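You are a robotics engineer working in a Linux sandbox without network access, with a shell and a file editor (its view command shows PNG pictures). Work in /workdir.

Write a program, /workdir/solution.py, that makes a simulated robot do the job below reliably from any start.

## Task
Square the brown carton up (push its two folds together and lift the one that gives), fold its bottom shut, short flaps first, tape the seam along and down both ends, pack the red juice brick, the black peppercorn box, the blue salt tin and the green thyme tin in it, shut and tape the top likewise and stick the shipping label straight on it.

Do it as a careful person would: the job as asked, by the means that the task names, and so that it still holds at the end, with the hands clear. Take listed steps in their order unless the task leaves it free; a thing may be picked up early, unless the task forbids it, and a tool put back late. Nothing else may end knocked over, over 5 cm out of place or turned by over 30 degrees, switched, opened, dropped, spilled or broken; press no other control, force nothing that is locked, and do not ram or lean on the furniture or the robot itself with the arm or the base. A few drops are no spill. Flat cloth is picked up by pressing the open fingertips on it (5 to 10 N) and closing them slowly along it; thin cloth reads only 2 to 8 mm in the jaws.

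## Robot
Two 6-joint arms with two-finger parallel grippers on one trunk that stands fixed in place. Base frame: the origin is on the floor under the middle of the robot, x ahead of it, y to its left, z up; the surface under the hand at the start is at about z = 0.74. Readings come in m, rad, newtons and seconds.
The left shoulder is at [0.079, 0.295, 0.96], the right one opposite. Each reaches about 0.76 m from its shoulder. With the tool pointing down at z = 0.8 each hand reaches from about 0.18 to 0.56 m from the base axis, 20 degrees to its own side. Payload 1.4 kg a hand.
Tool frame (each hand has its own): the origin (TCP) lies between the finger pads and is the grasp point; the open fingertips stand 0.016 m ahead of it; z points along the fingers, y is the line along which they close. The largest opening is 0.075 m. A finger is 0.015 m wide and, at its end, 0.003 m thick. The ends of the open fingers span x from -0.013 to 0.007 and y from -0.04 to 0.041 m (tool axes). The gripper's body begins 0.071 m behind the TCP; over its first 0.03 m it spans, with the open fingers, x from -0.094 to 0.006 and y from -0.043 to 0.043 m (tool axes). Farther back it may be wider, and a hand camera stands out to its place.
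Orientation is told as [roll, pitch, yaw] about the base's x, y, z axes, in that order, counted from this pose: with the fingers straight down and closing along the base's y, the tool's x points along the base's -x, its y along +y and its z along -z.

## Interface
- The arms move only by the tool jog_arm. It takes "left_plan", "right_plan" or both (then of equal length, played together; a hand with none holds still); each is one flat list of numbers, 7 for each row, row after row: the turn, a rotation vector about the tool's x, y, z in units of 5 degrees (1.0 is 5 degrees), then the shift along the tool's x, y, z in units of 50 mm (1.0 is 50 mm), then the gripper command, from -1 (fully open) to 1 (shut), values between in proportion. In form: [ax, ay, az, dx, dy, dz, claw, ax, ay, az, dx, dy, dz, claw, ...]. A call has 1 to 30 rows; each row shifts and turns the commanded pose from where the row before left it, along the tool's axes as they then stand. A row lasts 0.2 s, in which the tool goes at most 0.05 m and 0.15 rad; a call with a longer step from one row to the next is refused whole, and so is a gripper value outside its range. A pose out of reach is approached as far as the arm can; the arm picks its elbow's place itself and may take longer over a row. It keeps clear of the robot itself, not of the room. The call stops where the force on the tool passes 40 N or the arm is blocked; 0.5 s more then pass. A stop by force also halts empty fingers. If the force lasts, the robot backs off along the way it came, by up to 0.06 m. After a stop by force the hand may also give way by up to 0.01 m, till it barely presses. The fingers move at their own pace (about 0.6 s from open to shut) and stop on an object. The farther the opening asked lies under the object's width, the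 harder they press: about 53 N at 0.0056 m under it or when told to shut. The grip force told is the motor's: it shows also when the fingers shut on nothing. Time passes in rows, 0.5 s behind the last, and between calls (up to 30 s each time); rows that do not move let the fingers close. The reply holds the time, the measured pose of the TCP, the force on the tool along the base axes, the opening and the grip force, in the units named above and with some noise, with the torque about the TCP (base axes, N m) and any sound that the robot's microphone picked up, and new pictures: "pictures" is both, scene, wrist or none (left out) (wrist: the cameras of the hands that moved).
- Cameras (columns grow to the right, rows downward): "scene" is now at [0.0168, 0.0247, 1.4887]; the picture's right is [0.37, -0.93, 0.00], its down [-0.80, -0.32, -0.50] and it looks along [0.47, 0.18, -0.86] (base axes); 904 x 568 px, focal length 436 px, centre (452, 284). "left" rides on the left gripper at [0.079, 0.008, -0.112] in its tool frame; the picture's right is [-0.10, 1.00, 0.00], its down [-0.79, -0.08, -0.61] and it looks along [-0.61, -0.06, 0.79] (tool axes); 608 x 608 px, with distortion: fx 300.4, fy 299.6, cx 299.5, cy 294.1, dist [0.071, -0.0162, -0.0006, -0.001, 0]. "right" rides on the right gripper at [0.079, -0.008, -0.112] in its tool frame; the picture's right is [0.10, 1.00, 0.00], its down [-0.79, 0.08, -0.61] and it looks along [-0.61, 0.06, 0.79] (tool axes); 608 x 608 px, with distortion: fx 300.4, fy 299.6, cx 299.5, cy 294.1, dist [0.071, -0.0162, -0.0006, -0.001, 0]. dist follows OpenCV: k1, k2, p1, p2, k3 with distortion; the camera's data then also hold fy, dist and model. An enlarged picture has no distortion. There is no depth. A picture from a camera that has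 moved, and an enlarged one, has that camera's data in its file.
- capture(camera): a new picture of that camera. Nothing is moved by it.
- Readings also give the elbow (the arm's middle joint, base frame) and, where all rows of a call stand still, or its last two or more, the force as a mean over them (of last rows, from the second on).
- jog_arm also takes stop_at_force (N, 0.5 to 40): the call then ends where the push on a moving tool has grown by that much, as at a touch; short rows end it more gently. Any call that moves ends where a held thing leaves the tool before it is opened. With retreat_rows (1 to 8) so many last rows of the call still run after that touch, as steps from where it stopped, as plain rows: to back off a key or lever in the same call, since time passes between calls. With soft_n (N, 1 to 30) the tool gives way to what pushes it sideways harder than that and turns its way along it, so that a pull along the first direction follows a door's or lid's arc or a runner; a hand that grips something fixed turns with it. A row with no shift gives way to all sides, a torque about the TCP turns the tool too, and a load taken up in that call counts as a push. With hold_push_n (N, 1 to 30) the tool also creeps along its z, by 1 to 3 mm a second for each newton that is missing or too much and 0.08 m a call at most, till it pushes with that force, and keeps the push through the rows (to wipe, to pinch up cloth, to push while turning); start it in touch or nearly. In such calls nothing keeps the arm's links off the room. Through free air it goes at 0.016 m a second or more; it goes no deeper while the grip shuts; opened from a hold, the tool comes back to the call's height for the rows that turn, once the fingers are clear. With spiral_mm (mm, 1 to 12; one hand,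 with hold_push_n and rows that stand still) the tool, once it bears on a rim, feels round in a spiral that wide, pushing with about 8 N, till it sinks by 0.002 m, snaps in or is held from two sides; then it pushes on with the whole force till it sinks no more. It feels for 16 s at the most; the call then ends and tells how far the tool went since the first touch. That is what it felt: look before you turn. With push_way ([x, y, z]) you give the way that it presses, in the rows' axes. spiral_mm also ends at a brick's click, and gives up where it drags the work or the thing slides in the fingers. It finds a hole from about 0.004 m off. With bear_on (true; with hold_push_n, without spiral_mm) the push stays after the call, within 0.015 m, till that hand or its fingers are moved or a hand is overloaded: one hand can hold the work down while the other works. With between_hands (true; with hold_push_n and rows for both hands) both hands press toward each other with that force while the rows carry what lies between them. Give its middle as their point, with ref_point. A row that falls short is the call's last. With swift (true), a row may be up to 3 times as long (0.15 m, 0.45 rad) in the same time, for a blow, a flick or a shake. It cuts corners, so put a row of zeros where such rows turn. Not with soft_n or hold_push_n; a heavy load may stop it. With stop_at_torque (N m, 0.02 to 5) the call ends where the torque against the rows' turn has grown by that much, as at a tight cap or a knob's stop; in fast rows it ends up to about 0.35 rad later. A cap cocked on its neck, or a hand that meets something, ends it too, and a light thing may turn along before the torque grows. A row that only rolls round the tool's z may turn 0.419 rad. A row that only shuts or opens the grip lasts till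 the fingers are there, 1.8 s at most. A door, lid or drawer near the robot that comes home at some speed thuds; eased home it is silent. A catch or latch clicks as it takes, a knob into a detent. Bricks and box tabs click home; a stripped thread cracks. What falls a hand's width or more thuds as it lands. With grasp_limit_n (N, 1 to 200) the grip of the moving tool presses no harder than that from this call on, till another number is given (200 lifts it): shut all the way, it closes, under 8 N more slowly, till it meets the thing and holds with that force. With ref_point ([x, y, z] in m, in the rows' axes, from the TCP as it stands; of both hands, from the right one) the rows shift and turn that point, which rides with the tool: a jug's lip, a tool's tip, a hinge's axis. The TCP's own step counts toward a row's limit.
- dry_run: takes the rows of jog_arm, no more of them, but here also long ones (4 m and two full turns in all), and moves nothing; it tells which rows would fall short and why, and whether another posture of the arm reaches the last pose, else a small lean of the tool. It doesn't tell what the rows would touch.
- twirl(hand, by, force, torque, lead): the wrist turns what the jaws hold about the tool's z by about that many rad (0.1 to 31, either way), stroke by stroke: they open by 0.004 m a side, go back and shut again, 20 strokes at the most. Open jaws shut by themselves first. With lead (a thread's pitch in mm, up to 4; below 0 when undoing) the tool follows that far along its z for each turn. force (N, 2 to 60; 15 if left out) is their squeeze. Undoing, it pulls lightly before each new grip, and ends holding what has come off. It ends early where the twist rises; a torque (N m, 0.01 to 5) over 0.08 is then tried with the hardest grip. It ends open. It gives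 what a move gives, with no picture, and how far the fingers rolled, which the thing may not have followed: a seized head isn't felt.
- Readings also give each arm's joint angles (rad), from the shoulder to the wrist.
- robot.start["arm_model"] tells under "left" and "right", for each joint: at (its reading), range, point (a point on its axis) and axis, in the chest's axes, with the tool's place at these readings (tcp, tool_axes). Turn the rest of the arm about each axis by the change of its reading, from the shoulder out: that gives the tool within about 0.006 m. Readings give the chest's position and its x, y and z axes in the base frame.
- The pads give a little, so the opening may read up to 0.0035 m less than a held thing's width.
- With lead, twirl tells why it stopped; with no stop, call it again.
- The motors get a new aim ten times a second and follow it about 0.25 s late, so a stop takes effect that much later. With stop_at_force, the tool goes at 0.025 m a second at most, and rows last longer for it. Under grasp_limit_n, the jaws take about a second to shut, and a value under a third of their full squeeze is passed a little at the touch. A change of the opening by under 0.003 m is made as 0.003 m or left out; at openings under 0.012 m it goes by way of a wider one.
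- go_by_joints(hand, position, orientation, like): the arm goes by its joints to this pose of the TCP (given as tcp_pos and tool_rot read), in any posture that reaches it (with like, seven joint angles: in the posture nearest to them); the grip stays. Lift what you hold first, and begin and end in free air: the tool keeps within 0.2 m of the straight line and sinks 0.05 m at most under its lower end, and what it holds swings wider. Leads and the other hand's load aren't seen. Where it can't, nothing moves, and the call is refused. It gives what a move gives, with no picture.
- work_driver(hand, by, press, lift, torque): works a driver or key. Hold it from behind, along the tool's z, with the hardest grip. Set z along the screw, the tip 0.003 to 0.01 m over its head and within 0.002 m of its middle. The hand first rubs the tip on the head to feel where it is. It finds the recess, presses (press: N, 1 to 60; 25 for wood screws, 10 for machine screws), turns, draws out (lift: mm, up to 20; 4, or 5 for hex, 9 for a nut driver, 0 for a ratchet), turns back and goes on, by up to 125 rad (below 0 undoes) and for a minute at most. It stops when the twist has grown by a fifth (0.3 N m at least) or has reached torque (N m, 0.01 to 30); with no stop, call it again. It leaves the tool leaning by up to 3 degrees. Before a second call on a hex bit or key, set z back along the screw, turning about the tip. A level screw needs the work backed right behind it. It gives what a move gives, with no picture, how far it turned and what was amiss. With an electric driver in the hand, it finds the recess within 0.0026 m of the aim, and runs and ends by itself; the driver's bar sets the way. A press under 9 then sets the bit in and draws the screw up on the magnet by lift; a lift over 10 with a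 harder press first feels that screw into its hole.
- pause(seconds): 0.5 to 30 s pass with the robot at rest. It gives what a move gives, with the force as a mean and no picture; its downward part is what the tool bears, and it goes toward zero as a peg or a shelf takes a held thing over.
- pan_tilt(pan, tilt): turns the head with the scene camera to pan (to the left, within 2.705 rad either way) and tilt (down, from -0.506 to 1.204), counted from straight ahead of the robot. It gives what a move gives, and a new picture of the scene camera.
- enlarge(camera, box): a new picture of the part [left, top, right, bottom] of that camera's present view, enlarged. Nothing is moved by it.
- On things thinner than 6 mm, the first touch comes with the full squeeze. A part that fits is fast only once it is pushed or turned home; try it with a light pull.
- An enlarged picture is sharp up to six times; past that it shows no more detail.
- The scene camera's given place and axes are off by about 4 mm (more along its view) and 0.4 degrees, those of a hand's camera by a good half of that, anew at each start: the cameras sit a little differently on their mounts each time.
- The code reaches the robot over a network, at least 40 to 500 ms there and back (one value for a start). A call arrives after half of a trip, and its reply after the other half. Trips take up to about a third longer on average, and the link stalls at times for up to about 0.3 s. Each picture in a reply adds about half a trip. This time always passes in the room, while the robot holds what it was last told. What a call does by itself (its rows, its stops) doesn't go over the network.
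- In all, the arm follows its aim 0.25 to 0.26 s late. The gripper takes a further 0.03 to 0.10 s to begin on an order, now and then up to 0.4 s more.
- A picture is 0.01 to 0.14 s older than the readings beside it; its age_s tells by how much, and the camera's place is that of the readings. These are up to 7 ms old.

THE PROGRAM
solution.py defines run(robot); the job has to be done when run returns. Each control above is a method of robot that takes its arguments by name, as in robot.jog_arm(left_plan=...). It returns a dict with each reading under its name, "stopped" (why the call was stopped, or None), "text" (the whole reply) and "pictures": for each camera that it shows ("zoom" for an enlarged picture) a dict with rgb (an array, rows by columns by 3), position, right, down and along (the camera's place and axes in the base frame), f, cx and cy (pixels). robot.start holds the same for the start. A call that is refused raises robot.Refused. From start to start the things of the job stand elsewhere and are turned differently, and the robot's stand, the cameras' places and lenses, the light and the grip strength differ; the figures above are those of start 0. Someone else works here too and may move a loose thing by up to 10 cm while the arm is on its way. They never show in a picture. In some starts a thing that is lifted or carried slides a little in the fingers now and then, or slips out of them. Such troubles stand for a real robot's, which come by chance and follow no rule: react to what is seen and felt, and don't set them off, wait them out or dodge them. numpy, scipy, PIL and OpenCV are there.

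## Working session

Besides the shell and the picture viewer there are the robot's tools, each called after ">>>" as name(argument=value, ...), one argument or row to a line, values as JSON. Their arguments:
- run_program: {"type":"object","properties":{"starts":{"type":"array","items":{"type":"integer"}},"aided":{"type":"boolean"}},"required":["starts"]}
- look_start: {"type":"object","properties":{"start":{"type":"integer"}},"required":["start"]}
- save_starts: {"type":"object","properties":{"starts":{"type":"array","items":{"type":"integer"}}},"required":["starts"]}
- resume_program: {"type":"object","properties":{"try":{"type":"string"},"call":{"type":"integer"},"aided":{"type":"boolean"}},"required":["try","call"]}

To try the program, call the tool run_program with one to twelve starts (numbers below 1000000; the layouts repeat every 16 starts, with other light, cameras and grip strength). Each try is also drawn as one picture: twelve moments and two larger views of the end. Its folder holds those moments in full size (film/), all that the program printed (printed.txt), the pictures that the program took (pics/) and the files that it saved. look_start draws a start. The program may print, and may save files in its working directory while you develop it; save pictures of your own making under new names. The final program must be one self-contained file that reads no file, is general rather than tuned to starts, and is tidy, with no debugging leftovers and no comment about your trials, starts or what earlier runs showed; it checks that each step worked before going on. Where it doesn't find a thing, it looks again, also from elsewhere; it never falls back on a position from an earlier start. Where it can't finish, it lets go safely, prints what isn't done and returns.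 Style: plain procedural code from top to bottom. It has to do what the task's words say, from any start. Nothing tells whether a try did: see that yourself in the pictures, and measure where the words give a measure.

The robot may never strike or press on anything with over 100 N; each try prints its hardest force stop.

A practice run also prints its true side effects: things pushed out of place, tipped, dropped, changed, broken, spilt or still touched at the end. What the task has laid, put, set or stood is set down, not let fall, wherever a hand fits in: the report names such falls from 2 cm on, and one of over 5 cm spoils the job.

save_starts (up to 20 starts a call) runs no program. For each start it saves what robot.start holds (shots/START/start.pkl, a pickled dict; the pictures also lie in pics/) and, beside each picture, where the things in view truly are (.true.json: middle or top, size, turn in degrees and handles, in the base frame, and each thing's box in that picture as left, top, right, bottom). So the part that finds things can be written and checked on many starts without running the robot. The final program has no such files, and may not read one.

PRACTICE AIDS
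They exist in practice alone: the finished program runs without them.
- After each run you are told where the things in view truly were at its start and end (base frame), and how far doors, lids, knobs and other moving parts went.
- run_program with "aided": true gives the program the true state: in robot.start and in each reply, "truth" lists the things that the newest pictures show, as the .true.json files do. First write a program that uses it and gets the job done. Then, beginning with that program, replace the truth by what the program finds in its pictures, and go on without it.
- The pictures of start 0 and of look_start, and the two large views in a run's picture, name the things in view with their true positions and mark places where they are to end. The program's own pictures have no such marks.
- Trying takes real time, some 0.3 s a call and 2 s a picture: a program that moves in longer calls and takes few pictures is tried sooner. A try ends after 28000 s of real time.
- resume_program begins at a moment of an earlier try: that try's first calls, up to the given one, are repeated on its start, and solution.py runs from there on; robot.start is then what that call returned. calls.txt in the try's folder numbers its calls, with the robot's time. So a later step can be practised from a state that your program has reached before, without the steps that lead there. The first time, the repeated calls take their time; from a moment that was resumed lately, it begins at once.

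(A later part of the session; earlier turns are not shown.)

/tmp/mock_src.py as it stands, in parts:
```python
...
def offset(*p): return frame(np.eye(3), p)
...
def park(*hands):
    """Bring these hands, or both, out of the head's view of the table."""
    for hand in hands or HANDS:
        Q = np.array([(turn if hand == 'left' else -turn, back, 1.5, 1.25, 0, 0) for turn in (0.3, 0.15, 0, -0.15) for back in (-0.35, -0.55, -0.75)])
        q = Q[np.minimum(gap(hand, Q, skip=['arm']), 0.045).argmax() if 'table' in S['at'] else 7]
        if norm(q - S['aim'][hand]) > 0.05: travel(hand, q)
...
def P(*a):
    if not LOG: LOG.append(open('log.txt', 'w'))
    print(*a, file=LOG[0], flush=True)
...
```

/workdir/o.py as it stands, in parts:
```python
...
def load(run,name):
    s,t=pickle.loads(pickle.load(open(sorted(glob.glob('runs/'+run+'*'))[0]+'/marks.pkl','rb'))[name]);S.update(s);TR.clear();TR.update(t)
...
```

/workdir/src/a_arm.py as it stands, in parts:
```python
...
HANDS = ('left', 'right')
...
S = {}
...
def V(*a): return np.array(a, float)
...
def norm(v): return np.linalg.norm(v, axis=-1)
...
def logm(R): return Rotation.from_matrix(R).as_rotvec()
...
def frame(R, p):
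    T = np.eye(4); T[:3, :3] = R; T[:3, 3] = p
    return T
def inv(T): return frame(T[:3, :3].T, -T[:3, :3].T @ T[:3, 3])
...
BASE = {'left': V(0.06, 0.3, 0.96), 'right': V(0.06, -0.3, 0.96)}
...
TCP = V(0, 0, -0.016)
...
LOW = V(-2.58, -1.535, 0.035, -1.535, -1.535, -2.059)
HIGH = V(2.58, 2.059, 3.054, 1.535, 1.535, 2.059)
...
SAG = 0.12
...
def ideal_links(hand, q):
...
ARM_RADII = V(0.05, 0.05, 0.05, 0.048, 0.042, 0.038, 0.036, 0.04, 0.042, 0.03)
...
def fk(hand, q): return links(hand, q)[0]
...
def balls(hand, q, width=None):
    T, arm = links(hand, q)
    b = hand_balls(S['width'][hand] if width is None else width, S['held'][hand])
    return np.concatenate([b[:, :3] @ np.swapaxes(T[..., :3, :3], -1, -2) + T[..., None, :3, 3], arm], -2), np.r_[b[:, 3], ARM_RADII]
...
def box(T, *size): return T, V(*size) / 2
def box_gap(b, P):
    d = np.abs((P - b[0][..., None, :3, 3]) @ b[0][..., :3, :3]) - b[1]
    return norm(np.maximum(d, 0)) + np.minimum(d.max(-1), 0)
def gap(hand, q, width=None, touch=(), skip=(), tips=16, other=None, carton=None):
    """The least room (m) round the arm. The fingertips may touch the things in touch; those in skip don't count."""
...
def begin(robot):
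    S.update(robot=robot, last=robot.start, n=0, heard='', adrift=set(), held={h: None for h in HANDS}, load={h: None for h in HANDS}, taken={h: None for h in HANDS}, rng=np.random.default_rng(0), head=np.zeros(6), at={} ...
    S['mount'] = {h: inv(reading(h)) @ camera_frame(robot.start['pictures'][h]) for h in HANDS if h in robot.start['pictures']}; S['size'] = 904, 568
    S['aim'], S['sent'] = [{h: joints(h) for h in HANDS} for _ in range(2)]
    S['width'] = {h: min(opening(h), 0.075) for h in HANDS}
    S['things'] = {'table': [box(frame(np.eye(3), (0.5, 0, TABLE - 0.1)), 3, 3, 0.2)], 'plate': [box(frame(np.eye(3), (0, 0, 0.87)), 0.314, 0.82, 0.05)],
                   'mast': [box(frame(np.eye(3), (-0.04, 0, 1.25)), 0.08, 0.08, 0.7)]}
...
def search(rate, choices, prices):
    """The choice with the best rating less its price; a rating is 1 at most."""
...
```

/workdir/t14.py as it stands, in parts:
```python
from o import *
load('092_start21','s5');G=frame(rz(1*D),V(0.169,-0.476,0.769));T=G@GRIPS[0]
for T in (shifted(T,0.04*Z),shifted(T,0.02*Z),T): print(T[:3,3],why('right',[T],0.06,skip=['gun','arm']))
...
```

```bash
cd /workdir && cat o.py mk.py | head -60; grep -h "short by\|robot's body" runs/09[012]*/log.txt | cut -c1-420 | sed 's/p=\[[^]]*\] F=\[[^]]*\]//g' | head -6; cat mock.py | head -50
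```

```text
# offline helper: from o import *; load('082_start10','surveyed'); p=pic(file)
import json,glob,time,sys,pickle,re
for f in sorted(glob.glob('src/*.py')): exec(compile(open(f).read(),f,'exec'),globals())
def P(*a): print(*a)
def load(run,name):
    s,t=pickle.loads(pickle.load(open(sorted(glob.glob('runs/'+run+'*'))[0]+'/marks.pkl','rb'))[name]);S.update(s);TR.clear();TR.update(t)
def joints(h): return S['aim'][h]
def pic(f):
    p=json.load(open(f[:-4]+'.json'));p={k:(np.array(v) if isinstance(v,list) else v) for k,v in p.items()};p['rgb']=cv2.imread(f)[:,:,::-1].copy();p=picture(p)
    if 'zoom' in f or 'scene' in f: p['T']=p['T']@nudge(S.get('head',np.zeros(6)))
    return p
import sys,pickle,base64,zlib,glob
files=[a for a in sys.argv[1:] if a.endswith('.py')];rest=[a for a in sys.argv[1:] if not a.endswith('.py')]
src=''.join(open(f).read() for f in files)
if rest:
    d=glob.glob('runs/'+rest[0]+'*')[0];m=pickle.load(open(d+'/marks.pkl','rb'))[rest[1]]
    src+='\nSTATE=%r\n'%((rest[1],base64.b64encode(zlib.compress(m))),);print(d,'call',pickle.loads(m)[0]['n'])
open('solution.py','w').write(src)
#332 t=501.4 l  o=0.0202 left hand out of reach, approached as far as the arm can: row 1 (row 1: the arm can't take that pose from this posture; short by 0.0 m and 0.105 rad)
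#336 t=507.8 l  o=0.0321 left hand out of reach, approached as far as the arm can: row 12 (row 12: joint 4 at its end (1 is at the shoulder); short by 0.008 m and 0.017 rad)
#337 t=508.8 l  o=0.0441 left hand out of reach, approached as far as the arm can: row 2 (row 2: joint 4 at its end (1 is at the shoulder); short by 0.013 m and 0.035 rad)
#339 t=510.9 l  o=0.0441 left hand out of reach, approached as far as the arm can: row 1 (row 1: joint 4 at its end (1 is at the shoulder); short by 0.004 m and 0.017 rad)
#200 t=272.5 r  o=0.0296 right hand out of reach, approached as far as the arm can: row 1 (row 1: the arm can't take that pose from this posture; short by 0.0 m and 0.052 rad)
#180 t=263.0 r  o=0.0296 right hand out of reach, approached as far as the arm can: row 1 (row 1: the arm can't take that pose from this posture; short by 0.0 m and 0.087 rad)
# mock.py run mark [last]: run the job from a mark with a perfect robot and no pictures
import sys,pickle,glob,re,time,numpy as np
from scipy.spatial.transform import Rotation as Rot
src=''.join(open(f).read() for f in sorted(glob.glob('src/*.py')))
src=re.sub(r"(?m)^( +)if (?!min\(r\[1\]).*: raise Failed\(.*$",r'\1pass',src)
G={'__name__':'sol'};exec(compile(src,'sol','exec'),G);S=G['S'];open('/tmp/mock_src.py','w').write(src)
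s,t=pickle.loads(pickle.load(open(glob.glob('runs/'+sys.argv[1]+'*')[0]+'/marks.pkl','rb'))[sys.argv[2]]);S.update(s);G['TR'].update(t)
V=len(sys.argv)>4;T0=[time.time()]
def P(*a):
    l=' '.join(map(str,a))
    if l.startswith('  chose'):
        if not V: return
    elif not re.match(('BEGIN|'*V+'TROUBLE|FAILED|UNREACH|DONE|  (opening|gun spot|move|tip|spot|item)'),l): return
    print(l.replace('np.float64','')[:170]+(' [%.0fs]'%(time.time()-T0[0]) if l[0] in 'BD' else ''),flush=True)
class Mock:
    class Refused(Exception): pass
    def __getattr__(self,n):
        def f(**kw):
            for h in ('left','right'):
                if h+'_plan' in kw:
                    rows=np.reshape(kw[h+'_plan'],(-1,7));assert np.linalg.norm(rows[:,:3],axis=1).max()*5*np.pi/180<=0.15 and np.linalg.norm(rows[:,3:6],axis=1).max()<=1,rows
            return dict(S['last'],t=S['last']['t']+1)
        return f
S['last']={'left_joint angles':[],'right_joint angles':[],'t':0,'text':'','stopped':None,'left_tcp_pos':0,'left_opening':0.003,'right_opening':0.003};S['robot']=Mock()
G['TRUE']={h:S['aim'][h] for h in S['aim']}
def bear(hand,T,force=0,point=0): return list(G['ik'](hand,np.reshape(T,(-1,4,4)))[0])
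def measure(skew=1,flaps=1,hands=G['HANDS']):
    G['park'](*hands);S.pop('before',None);return True
def roll(H,into,step,goal,tilt,hold):
    p=G['roller'](H);w=G['unit'](step);p=p+w*(goal-p@w);G['press_roller'](H,p,tilt(p),0*w,hold);S['heard']+='rip'*9
nop=lambda *a,**k:True
G.update(P=P,joints=lambda h:S['aim'][h],bear=bear,measure=measure,roll=roll,**dict.fromkeys('locate check watch look close_up loc show gun lab mark label_lies report versus turn_head'.split(),nop),begin=nop,restore=lambda:S['step'],LAST=int(sys.argv[3]) if len(sys.argv)>3 else 99)
best0=G['best']
def best(*rated):
    r=[round(float(x[1]),1) for x in rated]
    if min(r)<0.5: print('   low',sys._getframe(1).f_code.co_name,r)
    return best0(*rated)
G['best']=best
G['opening']=lambda h:0.02
G['run'](S['robot'])
```

```bash
cd /workdir && cp -r src old/src_092 && cat > /tmp/probe.py <<'EOF'
def run(robot):
    begin(robot); S['pan']=0; park(); rng=np.random.default_rng(int(robot.start['left_tcp_pos'][0]*1e4)); out=[]
    del S['things']['table']
    for hand in HANDS:
        q0=S['sent'][hand]
        Q=rng.uniform(LOW+V(0.1,0.6,0.5,0.1,0.1,0.1),HIGH-V(0.1,0.3,0.05,0.1,0.1,0.1),(60000,6))
        T=fk(hand,Q); ok=(T[:,2,3]>0.745)&(T[:,2,3]<1.1)&(T[:,2,2]<-0.3)&(T[:,0,3]>-0.05)&(np.abs(T[:,1,3]-BASE[hand][1]*0.7)<0.42); Q=Q[ok][:6000]
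        g=gap(hand,Q,skip=['arm']); Q=Q[(g>-0.02)&(g<0.05)]; n=0
        for q in Q:
            W=np.linspace(q0,q,31)
            if gap(hand,W[:-6]).min()<0.03: continue
            W=q0+(q-q0)*(1-np.linspace(1,0,31)**2)[:,None]
            T = ideal_links(hand, W)[0] @ frame(np.eye(3), TCP); step = np.linalg.inv(T[:-1]) @ T[1:]
            plan=np.column_stack([logm(step[:, :3, :3]) / (5 * D), step[:, :3, 3] / 0.05, -np.ones(30)]).ravel().tolist()
            try: r=robot.dry_run(**{hand+'_plan':plan}); out.append((hand,W,r['text']))
            except robot.Refused as e: P(e)
            n+=1
            if n>=150: break
    pickle.dump(out,open('probe.pkl','wb'))
EOF
python mk.py src/*.py /tmp/probe.py && python -c "import solution"
```

```text
(no output)
```

>>> run_program(
  starts=[0,1],
)

```text
start 0: the program ran to its end; ended at 82 s after 302 calls; force stops 0; side effects: none; picture: runs/093_start0/film.png
truly, at the start (base frame, m): brown carton middle [0.449, -0.025, 0.742], turned -124.0 degrees; red juice brick middle [0.367, 0.168, 0.758], turned -97.0 degrees; brown carton inside top [0.41, 0.001, 0.818], turned -124.0 degrees; black peppercorn box middle [0.488, 0.368, 0.755], turned 29.0 degrees; blue salt tin middle [0.378, 0.344, 0.76], turned 135.0 degrees; green thyme tin middle [0.45, 0.18, 0.759], turned -50.0 degrees; shipping label middle [0.592, 0.208, 0.815], turned -95.0 degrees; brown carton back bottom flap middle [0.289, -0.098, 0.751], turned to 0.0 degrees (shut 90.0, open 0.0); brown carton back wall middle [0.365, -0.149, 0.751], turned to 178.0 degrees (shut 90.0, open 0.0); brown carton right bottom flap middle [0.276, -0.125, 0.744], turned to -0.0 degrees (shut 90.0, open 0.0); brown carton front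 bottom flap middle [0.373, 0.026, 0.742], turned to 0.0 degrees (shut 90.0, open 0.0); brown carton left bottom flap middle [0.394, 0.049, 0.748], turned to 0.0 degrees (shut 90.0, open 0.0); brown carton back top flap middle [0.441, -0.2, 0.751], turned to 0.0 degrees (shut 90.0, open 0.0); brown carton left wall middle [0.466, 0.0, 0.748], turned to 2.0 degrees (shut 90.0, open 0.0); brown carton front top flap middle [0.525, -0.076, 0.742], turned to 0.0 degrees (shut 90.0, open 0.0); brown carton left top flap middle [0.538, -0.049, 0.748], turned to 0.0 degrees (shut 90.0, open 0.0)
truly, at the end (base frame, m): brown carton middle [0.449, -0.025, 0.742], turned -124.0 degrees; red juice brick middle [0.367, 0.168, 0.758], turned -97.0 degrees; brown carton inside top [0.41, 0.001, 0.818], turned -124.0 degrees; black peppercorn box middle [0.488, 0.368, 0.755], turned 29.0 degrees; blue salt tin middle [0.378, 0.344, 0.76], turned 135.0 degrees; green thyme tin middle [0.45, 0.18, 0.759], turned -50.0 degrees; shipping label middle [0.592, 0.208, 0.815], turned -95.0 degrees
truly, parts that move: brown carton back bottom flap turns from 90 (shut) to 0 (open) degrees: 0 at the start, 0 to 0 on the way, 0 at the end; brown carton back wall turns from 90 (shut) to 0 (open) degrees: 178 at the start, 178 to 178 on the way, 178 at the end; brown carton right bottom flap turns from 90 (shut) to 0 (open) degrees: -0 at the start, -0 to -0 on the way, -0 at the end; brown carton front bottom flap turns from 90 (shut) to 0 (open) degrees: 0 at the start, 0 to 0 on the way, 0 at the end; brown carton left bottom flap turns from 90 (shut) to 0 (open) degrees: 0 at the start, 0 to 0 on the way, 0 at the end; brown carton back top flap turns from 90 (shut) to 0 (open) degrees: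 0 at the start, 0 to 0 on the way, 0 at the end; brown carton left wall turns from 90 (shut) to 0 (open) degrees: 2 at the start, 2 to 2 on the way, 2 at the end; brown carton front top flap turns from 90 (shut) to 0 (open) degrees: 0 at the start, 0 to 0 on the way, 0 at the end

start 1: the program ran to its end; ended at 28 s after 302 calls; force stops 0; side effects: none; picture: runs/093_start1/film.png
truly, at the start (base frame, m): brown carton middle [0.413, 0.04, 0.742], turned -105.0 degrees; red juice brick middle [0.348, 0.387, 0.758], turned 56.0 degrees; brown carton inside top [0.368, 0.052, 0.818], turned -105.0 degrees; black peppercorn box middle [0.453, 0.229, 0.755], turned -18.0 degrees; blue salt tin middle [0.536, 0.399, 0.76], turned -25.0 degrees; green thyme tin middle [0.343, 0.261, 0.759], turned 39.0 degrees; shipping label middle [0.557, 0.246, 0.815], turned -96.0 degrees; brown carton back bottom flap middle [0.286, -0.081, 0.751], turned to 0.0 degrees (shut 90.0, open 0.0); brown carton front bottom flap middle [0.325, 0.064, 0.742], turned to 0.0 degrees (shut 90.0, open 0.0); brown carton left bottom flap middle [0.337, 0.092, 0.748], turned to 0.0 degrees (shut 90.0, open 0.0); brown carton back wall middle [0.375, -0.105, 0.751], turned to 178.0 degrees (shut 90.0, open 0.0); brown carton left wall middle [0.421, 0.069, 0.748], turned to 2.0 degrees (shut 90.0, open 0.0); brown carton back top flap middle [0.463, -0.128, 0.751], turned to 0.0 degrees (shut 90.0, open 0.0); brown carton front top flap middle [0.502, 0.017, 0.742], turned to 0.0 degrees (shut 90.0, open 0.0); brown carton left top flap middle [0.506, 0.047, 0.748], turned to 0.0 degrees (shut 90.0, open 0.0); label feeder middle [0.583, 0.243, 0.777], turned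 -96.0 degrees
truly, at the end (base frame, m): brown carton middle [0.413, 0.04, 0.742], turned -105.0 degrees; red juice brick middle [0.348, 0.387, 0.758], turned 56.0 degrees; brown carton inside top [0.368, 0.052, 0.818], turned -105.0 degrees; black peppercorn box middle [0.453, 0.229, 0.755], turned -18.0 degrees; blue salt tin middle [0.536, 0.399, 0.76], turned -25.0 degrees; green thyme tin middle [0.343, 0.261, 0.759], turned 39.0 degrees; shipping label middle [0.557, 0.246, 0.815], turned -96.0 degrees
truly, parts that move: brown carton back bottom flap turns from 90 (shut) to 0 (open) degrees: 0 at the start, 0 to 0 on the way, 0 at the end; brown carton front bottom flap turns from 90 (shut) to 0 (open) degrees: 0 at the start, 0 to 0 on the way, 0 at the end; brown carton left bottom flap turns from 90 (shut) to 0 (open) degrees: 0 at the start, 0 to 0 on the way, 0 at the end; brown carton back wall turns from 90 (shut) to 0 (open) degrees: 178 at the start, 178 to 178 on the way, 178 at the end; brown carton left wall turns from 90 (shut) to 0 (open) degrees: 2 at the start, 2 to 2 on the way, 2 at the end; brown carton back top flap turns from 90 (shut) to 0 (open) degrees: 0 at the start, 0 to 0 on the way, 0 at the end; brown carton front top flap turns from 90 (shut) to 0 (open) degrees: 0 at the start, 0 to 0 on the way, 0 at the end; brown carton left top flap turns from 90 (shut) to 0 (open) degrees: 0 at the start, 0 to 0 on the way, 0 at the end
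```

```bash
cd /workdir && cat > /tmp/an.py <<'EOF'
from o import *
load('092_start21','s1'); S['held']={h:None for h in HANDS}; S['width']={h:0.075 for h in HANDS}
out=pickle.load(open('runs/093_start0/probe.pkl','rb'))+pickle.load(open('runs/093_start1/probe.pkl','rb'))
import collections
c=collections.Counter(re.sub(r'[-\d.]+','N',t)[:110] for h,W,t in out)
for k,v in c.most_common(8): print(v,k)
print([t for h,W,t in out if 'body' in t][0][:600])
EOF
python /tmp/an.py
```

```text
502 every row is in reach
11 left hand would fall short: row N, N, N (row N: the arm would meet the robot's body; short by N m and N rad; n
8 right hand would fall short: row N, N, N, N, N (row N: the arm would meet the robot's body; short by N m and N
7 left hand would fall short: row N, N, N, N, N, N (row N: the arm would meet the robot's body; short by N m and
7 left hand would fall short: row N, N, N, N, N, N, N, N, N (row N: the arm would meet the robot's body; short b
5 left hand would fall short: row N, N, N, N, N (row N: the arm would meet the robot's body; short by N m and N 
5 left hand would fall short: row N, N (row N: the arm would meet the robot's body; short by N m and N rad; no c
5 right hand would fall short: row N, N, N, N, N, N, N (row N: the arm would meet the robot's body; short by N m
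left hand would fall short: row 25, 26, 27, 28, 29, 30 (row 25: the arm would meet the robot's body; short by 0.004 m and 0.017 rad; no clear posture reaches the last pose from here)
```

```bash
cd /workdir && cat > /tmp/an.py <<'EOF'
from o import *
load('092_start21','s1'); S['held']={h:None for h in HANDS}; S['width']={h:0.075 for h in HANDS}; S['fix'] = {h: np.zeros(24) for h in HANDS}; SAG=0
out=pickle.load(open('runs/093_start0/probe.pkl','rb'))+pickle.load(open('runs/093_start1/probe.pkl','rb'))
def parts(h,q):
    P,r=balls(h,q); n=len(r)-len(ARM_RADII)
    pl=box_gap(S['things']['plate'][0],P)-r; ma=box_gap(S['things']['mast'][0],P)-r
    own = norm(P[:n, None, :] - np.vstack([P[n:n + 3], BASE[h]])[None]) - r[:n, None] - 0.05
    k=np.unravel_index(own.argmin(),own.shape)
    return 'plate %.3f b%d %s mast %.3f own %.3f %s'%(pl.min(),pl.argmin(),np.round(P[pl.argmin()],2),ma.min(),own.min(),tuple(int(a) for a in k)),min(pl.min(),ma.min(),own.min())
L=[];ok=[]
for h,W,t in out:
    m=re.search(r'\(row (\d+): ([^;]*)',t)
    if m and 'body' in m[2]:
        s,g=parts(h,W[int(m[1])]); L.append((g,h[0]+' '+s+' q '+str(np.round(W[int(m[1])],1))))
    elif not m: ok.append(parts(h,W[-1])[1])
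    else: print(m[2][:40],end='|')
L.sort(reverse=True); print(len(L),np.round([g for g,_ in L],3)[::4])
for g,s in L[:22]: print(re.sub(' +',' ',s))
print(np.histogram(ok,np.arange(-0.03,0.06,0.01))[0])
EOF
python /tmp/an.py
```

```text
98 [ 0.046  0.038  0.029  0.026  0.024  0.022  0.019  0.018  0.016  0.016  0.015  0.014  0.011  0.01   0.009  0.008  0.005  0.004  0.003  0.002 -0.002 -0.007 -0.009 -0.011 -0.014]
r plate 0.046 b24 [ 0.12 -0.45 0.8 ] mast 0.325 own 0.156 (22, 3) q [-1. 0.8 2.2 0.9 -0.7 -1.3]
l plate 0.044 b13 [0.2 0.42 0.81] mast 0.322 own 0.071 (28, 0) q [0.7 0.9 1.9 1.2 0.4 0.2]
r plate 0.041 b29 [ 0.19 -0.33 0.8 ] mast 0.267 own 0.138 (28, 3) q [-0.3 0.5 2.6 0. 1. -0.7]
r plate 0.038 b12 [ 0.04 -0.45 0.83] mast 0.302 own 0.063 (28, 0) q [-1.5 0.5 2.2 0.9 -0.5 -0.2]
r plate 0.038 b21 [ 0.19 -0.04 0.81] mast 0.189 own 0.175 (28, 1) q [ 0.7 0.9 2.2 -0.2 1.2 1.9]
l plate 0.037 b12 [-0.09 0.45 0.84] mast 0.284 own 0.074 (28, 0) q [ 2.2 0.5 2. 1.1 -0.2 0.4]
l plate 0.035 b25 [0.17 0.44 0.81] mast 0.322 own 0.149 (21, 0) q [0.6 0.9 2. 1.1 0.9 1.2]
l plate 0.034 b4 [-0.02 0.44 0.82] mast 0.312 own 0.142 (20, 0) q [ 1.9 0.7 2. 1.2 0.3 -1.2]
l plate 0.029 b23 [0.17 0.43 0.81] mast 0.264 own 0.133 (26, 3) q [0.5 0.4 2.7 0.1 0.6 1.6]
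r plate 0.028 b28 [ 0.05 -0.44 0.81] mast 0.311 own 0.137 (28, 3) q [-2.1 0.8 2.5 -0.6 1.2 0.4]
l plate 0.026 b24 [-0.06 0.45 0.84] mast 0.315 own 0.128 (24, 0) q [ 2.2 1. 1.8 1.4 -0.2 -1.9]
l plate 0.026 b12 [0.19 0.4 0.83] mast 0.269 own 0.053 (28, 3) q [ 0.3 0.5 2.3 0.9 0.2 -0.1]
l plate 0.026 b24 [0.17 0.44 0.84] mast 0.323 own 0.156 (24, 3) q [ 1.1 0.7 2.1 1. -0.6 -1.7]
l plate 0.026 b22 [0.18 0.42 0.82] mast 0.277 own 0.139 (26, 3) q [ 1.1 0.3 2.6 0.2 -0.6 -1.3]
r plate 0.035 b21 [ 0.2 -0.37 0.93] mast 0.217 own 0.026 (28, 3) q [-0.7 -0.1 2.4 1. 0.8 -0.1]
l plate 0.025 b28 [0.12 0.45 0.92] mast 0.299 own 0.092 (28, 3) q [ 1.8 0.6 2.6 0.2 -0.8 -0.8]
r plate 0.024 b13 [ 0.18 -0.34 0.83] mast 0.302 own 0.122 (21, 3) q [-0.4 0.8 2.1 1.1 0.1 0.9]
l plate 0.024 b28 [0.17 0.43 0.81] mast 0.277 own 0.139 (26, 3) q [ 1.2 0.3 2.8 -0.9 -0.4 -0.4]
r plate 0.023 b38 [ 0.16 -0.45 0.85] mast 0.229 own 0.089 (26, 3) q [-1.1 -0. 2.9 -0.2 -0.1 1.6]
l plate 0.023 b11 [0.17 0.44 0.84] mast 0.294 own 0.134 (21, 3) q [0.8 0.5 2.1 1.1 0.1 1.2]
l plate 0.022 b28 [0.13 0.23 0.94] mast 0.212 own 0.031 (28, 3) q [-0.3 0.3 2.5 0.7 -0.1 -0.3]
l plate 0.020 b20 [0.09 0.44 0.84] mast 0.252 own 0.123 (20, 3) q [ 1.4 0.1 2.6 0.4 0.1 -1.1]
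[  0  30  63  66  68  99  73 103]
```

```bash
cd /workdir && cat > /tmp/an.py <<'EOF'
from o import *
load('092_start21','s1'); S['held']={h:None for h in HANDS}; S['width']={h:0.075 for h in HANDS}; S['fix'] = {h: np.zeros(24) for h in HANDS}; SAG=0
out=pickle.load(open('runs/093_start0/probe.pkl','rb'))+pickle.load(open('runs/093_start1/probe.pkl','rb'))
F=[];O=[]
for h,W,t in out:
    m=re.search(r'\(row (\d+): ([^;]*)',t); M=V(1,1 if h=='left' else -1,1)
    if m: k=int(m[1]); F.append(balls(h,W[k])[0]*M); O.append(balls(h,W[k-1])[0]*M)
    else: O.append(balls(h,W[-1])[0]*M)
r=balls('left',W[0])[1]; F=np.array(F);O=np.array(O); n=len(r)-10
def g(P,x):
    hx,hy,z0,z1,rb=x
    b=box(offset(0,0,(z0+z1)/2),2*hx,2*hy,z1-z0)
    return np.minimum((box_gap(b,P)-r).min(-1),(norm(P[:,:n]-BASE['left'])-r[:n]-rb).min(-1))
res=[]
for x in itertools.product((0.15,0.157,0.165,0.175),(0.41,0.42,0.43,0.44),(0.7,0.78,0.8,0.82),(0.895,0.905,0.915),(0.05,0.065,0.08)):
    a,b=g(F,x),g(O,x); res.append(((a>0.004).sum()*4+(b<0.004).sum(),(a>0.004).sum(),(b<0.004).sum(),x,np.round(np.sort(a)[-6:],3)))
for t in sorted(res,key=lambda t:t[0])[:8]: print(t)
x=sorted(res,key=lambda t:t[0])[0][3]; a=g(F,x)
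for k in np.argsort(-a)[:8]:
    hx,hy,z0,z1,rb=x; d=box_gap(box(offset(0,0,(z0+z1)/2),2*hx,2*hy,z1-z0),F[k])-r; print(round(a[k],3),d.argmin(),round(d.min(),3),np.round(F[k][d.argmin()],2))
EOF
python /tmp/an.py | sed 's/np.int64//g'
```

```text
((251), (16), (187), (0.157, 0.43, 0.78, 0.895, 0.065), array([0.006, 0.006, 0.008, 0.01 , 0.011, 0.045]))
((252), (16), (188), (0.157, 0.43, 0.7, 0.895, 0.065), array([0.006, 0.006, 0.008, 0.01 , 0.011, 0.045]))
((262), (13), (210), (0.157, 0.44, 0.78, 0.895, 0.065), array([0.005, 0.005, 0.006, 0.008, 0.011, 0.045]))
((262), (6), (238), (0.165, 0.43, 0.8, 0.895, 0.065), array([0.005, 0.006, 0.006, 0.007, 0.011, 0.045]))
((264), (13), (212), (0.157, 0.44, 0.7, 0.895, 0.065), array([0.005, 0.005, 0.006, 0.008, 0.011, 0.045]))
((264), (5), (244), (0.165, 0.43, 0.78, 0.895, 0.065), array([0.004, 0.005, 0.006, 0.006, 0.011, 0.045]))
((266), (5), (246), (0.165, 0.43, 0.7, 0.895, 0.065), array([0.004, 0.005, 0.006, 0.006, 0.011, 0.045]))
((270), (14), (214), (0.157, 0.43, 0.78, 0.895, 0.08), array([0.006, 0.006, 0.006, 0.008, 0.01 , 0.045]))
0.045 24 0.045 [ 0.1  -0.19  0.95]
0.011 21 0.035 [0.2  0.37 0.93]
0.01 24 0.01 [0.17 0.44 0.84]
0.008 25 0.008 [0.18 0.25 0.83]
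0.006 24 0.006 [-0.06  0.45  0.84]
0.006 24 0.006 [0.16 0.45 0.8 ]
0.006 24 0.006 [0.12 0.45 0.8 ]
0.005 1 0.005 [0.17 0.13 0.83]
```

```bash
cd /workdir && for r in runs/09[12]_start*; do echo -n "$r: "; grep -h "== measured\|^STEP open_carton\|MARK creased0" $r/log.txt | sed '/creased0/q' | sed 's/.*skew \([0-9.]*\).*/\1/; s/STEP open_carton.*/O/; s/MARK.*//' | tr '\n' ' '; echo; done; grep -n "plate" src/b_see.py | cut -c1-220
```

```text
runs/091_start16: 1.7 O 1.8 86.4 83.4 86.2 84.7  
runs/091_start17: 1.9 O 2.0 82.6 80.5 85.7 84.7  
runs/091_start20: 1.7 O 1.9 81.4 78.8 84.0 83.1  
runs/091_start21: 2.0 O 2.0 84.5 81.6 85.5 84.2  
runs/091_start22: 2.4 O 2.4 84.4 81.9 82.2 87.2 86.4  
runs/091_start30: 2.3 O 2.1 85.7 82.9 85.1 83.4  
runs/092_start16: 1.7 O 1.8 1.8 86.4 O 84.5 91.3 78.3 80.4 85.5 84.7  
runs/092_start17: 2.0 O 2.0 2.0 O 2.0 87.4 O 86.5 85.8 O 89.0 86.0 87.4 86.4  
runs/092_start20: 1.7 O 1.9 88.8 O 88.3 90.6 86.3 86.2 85.6  
runs/092_start21: 2.0 O 2.0 2.0 O 2.0 O 90.7 85.9 87.2 86.9  
runs/092_start30: 2.3 O 2.1 90.3 87.2 86.5 85.1  
41:    for T, half in S['things']['plate']: pic['hidden'] |= paint(pic, [(T, GRID * (half + 0.004) + z * half * Z) for z in (-1, 1)])
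113:def scan(pics, colour, plates, spots, turns, margin):
114:    """The few frames, at these spots and turns, in which this colour best steps down across the rims of these plates."""
116:    inner, outer = [np.vstack([at(T, rim * np.maximum(half + m, half / 4)) for T, half in plates]) for m in (-margin, margin)]
```

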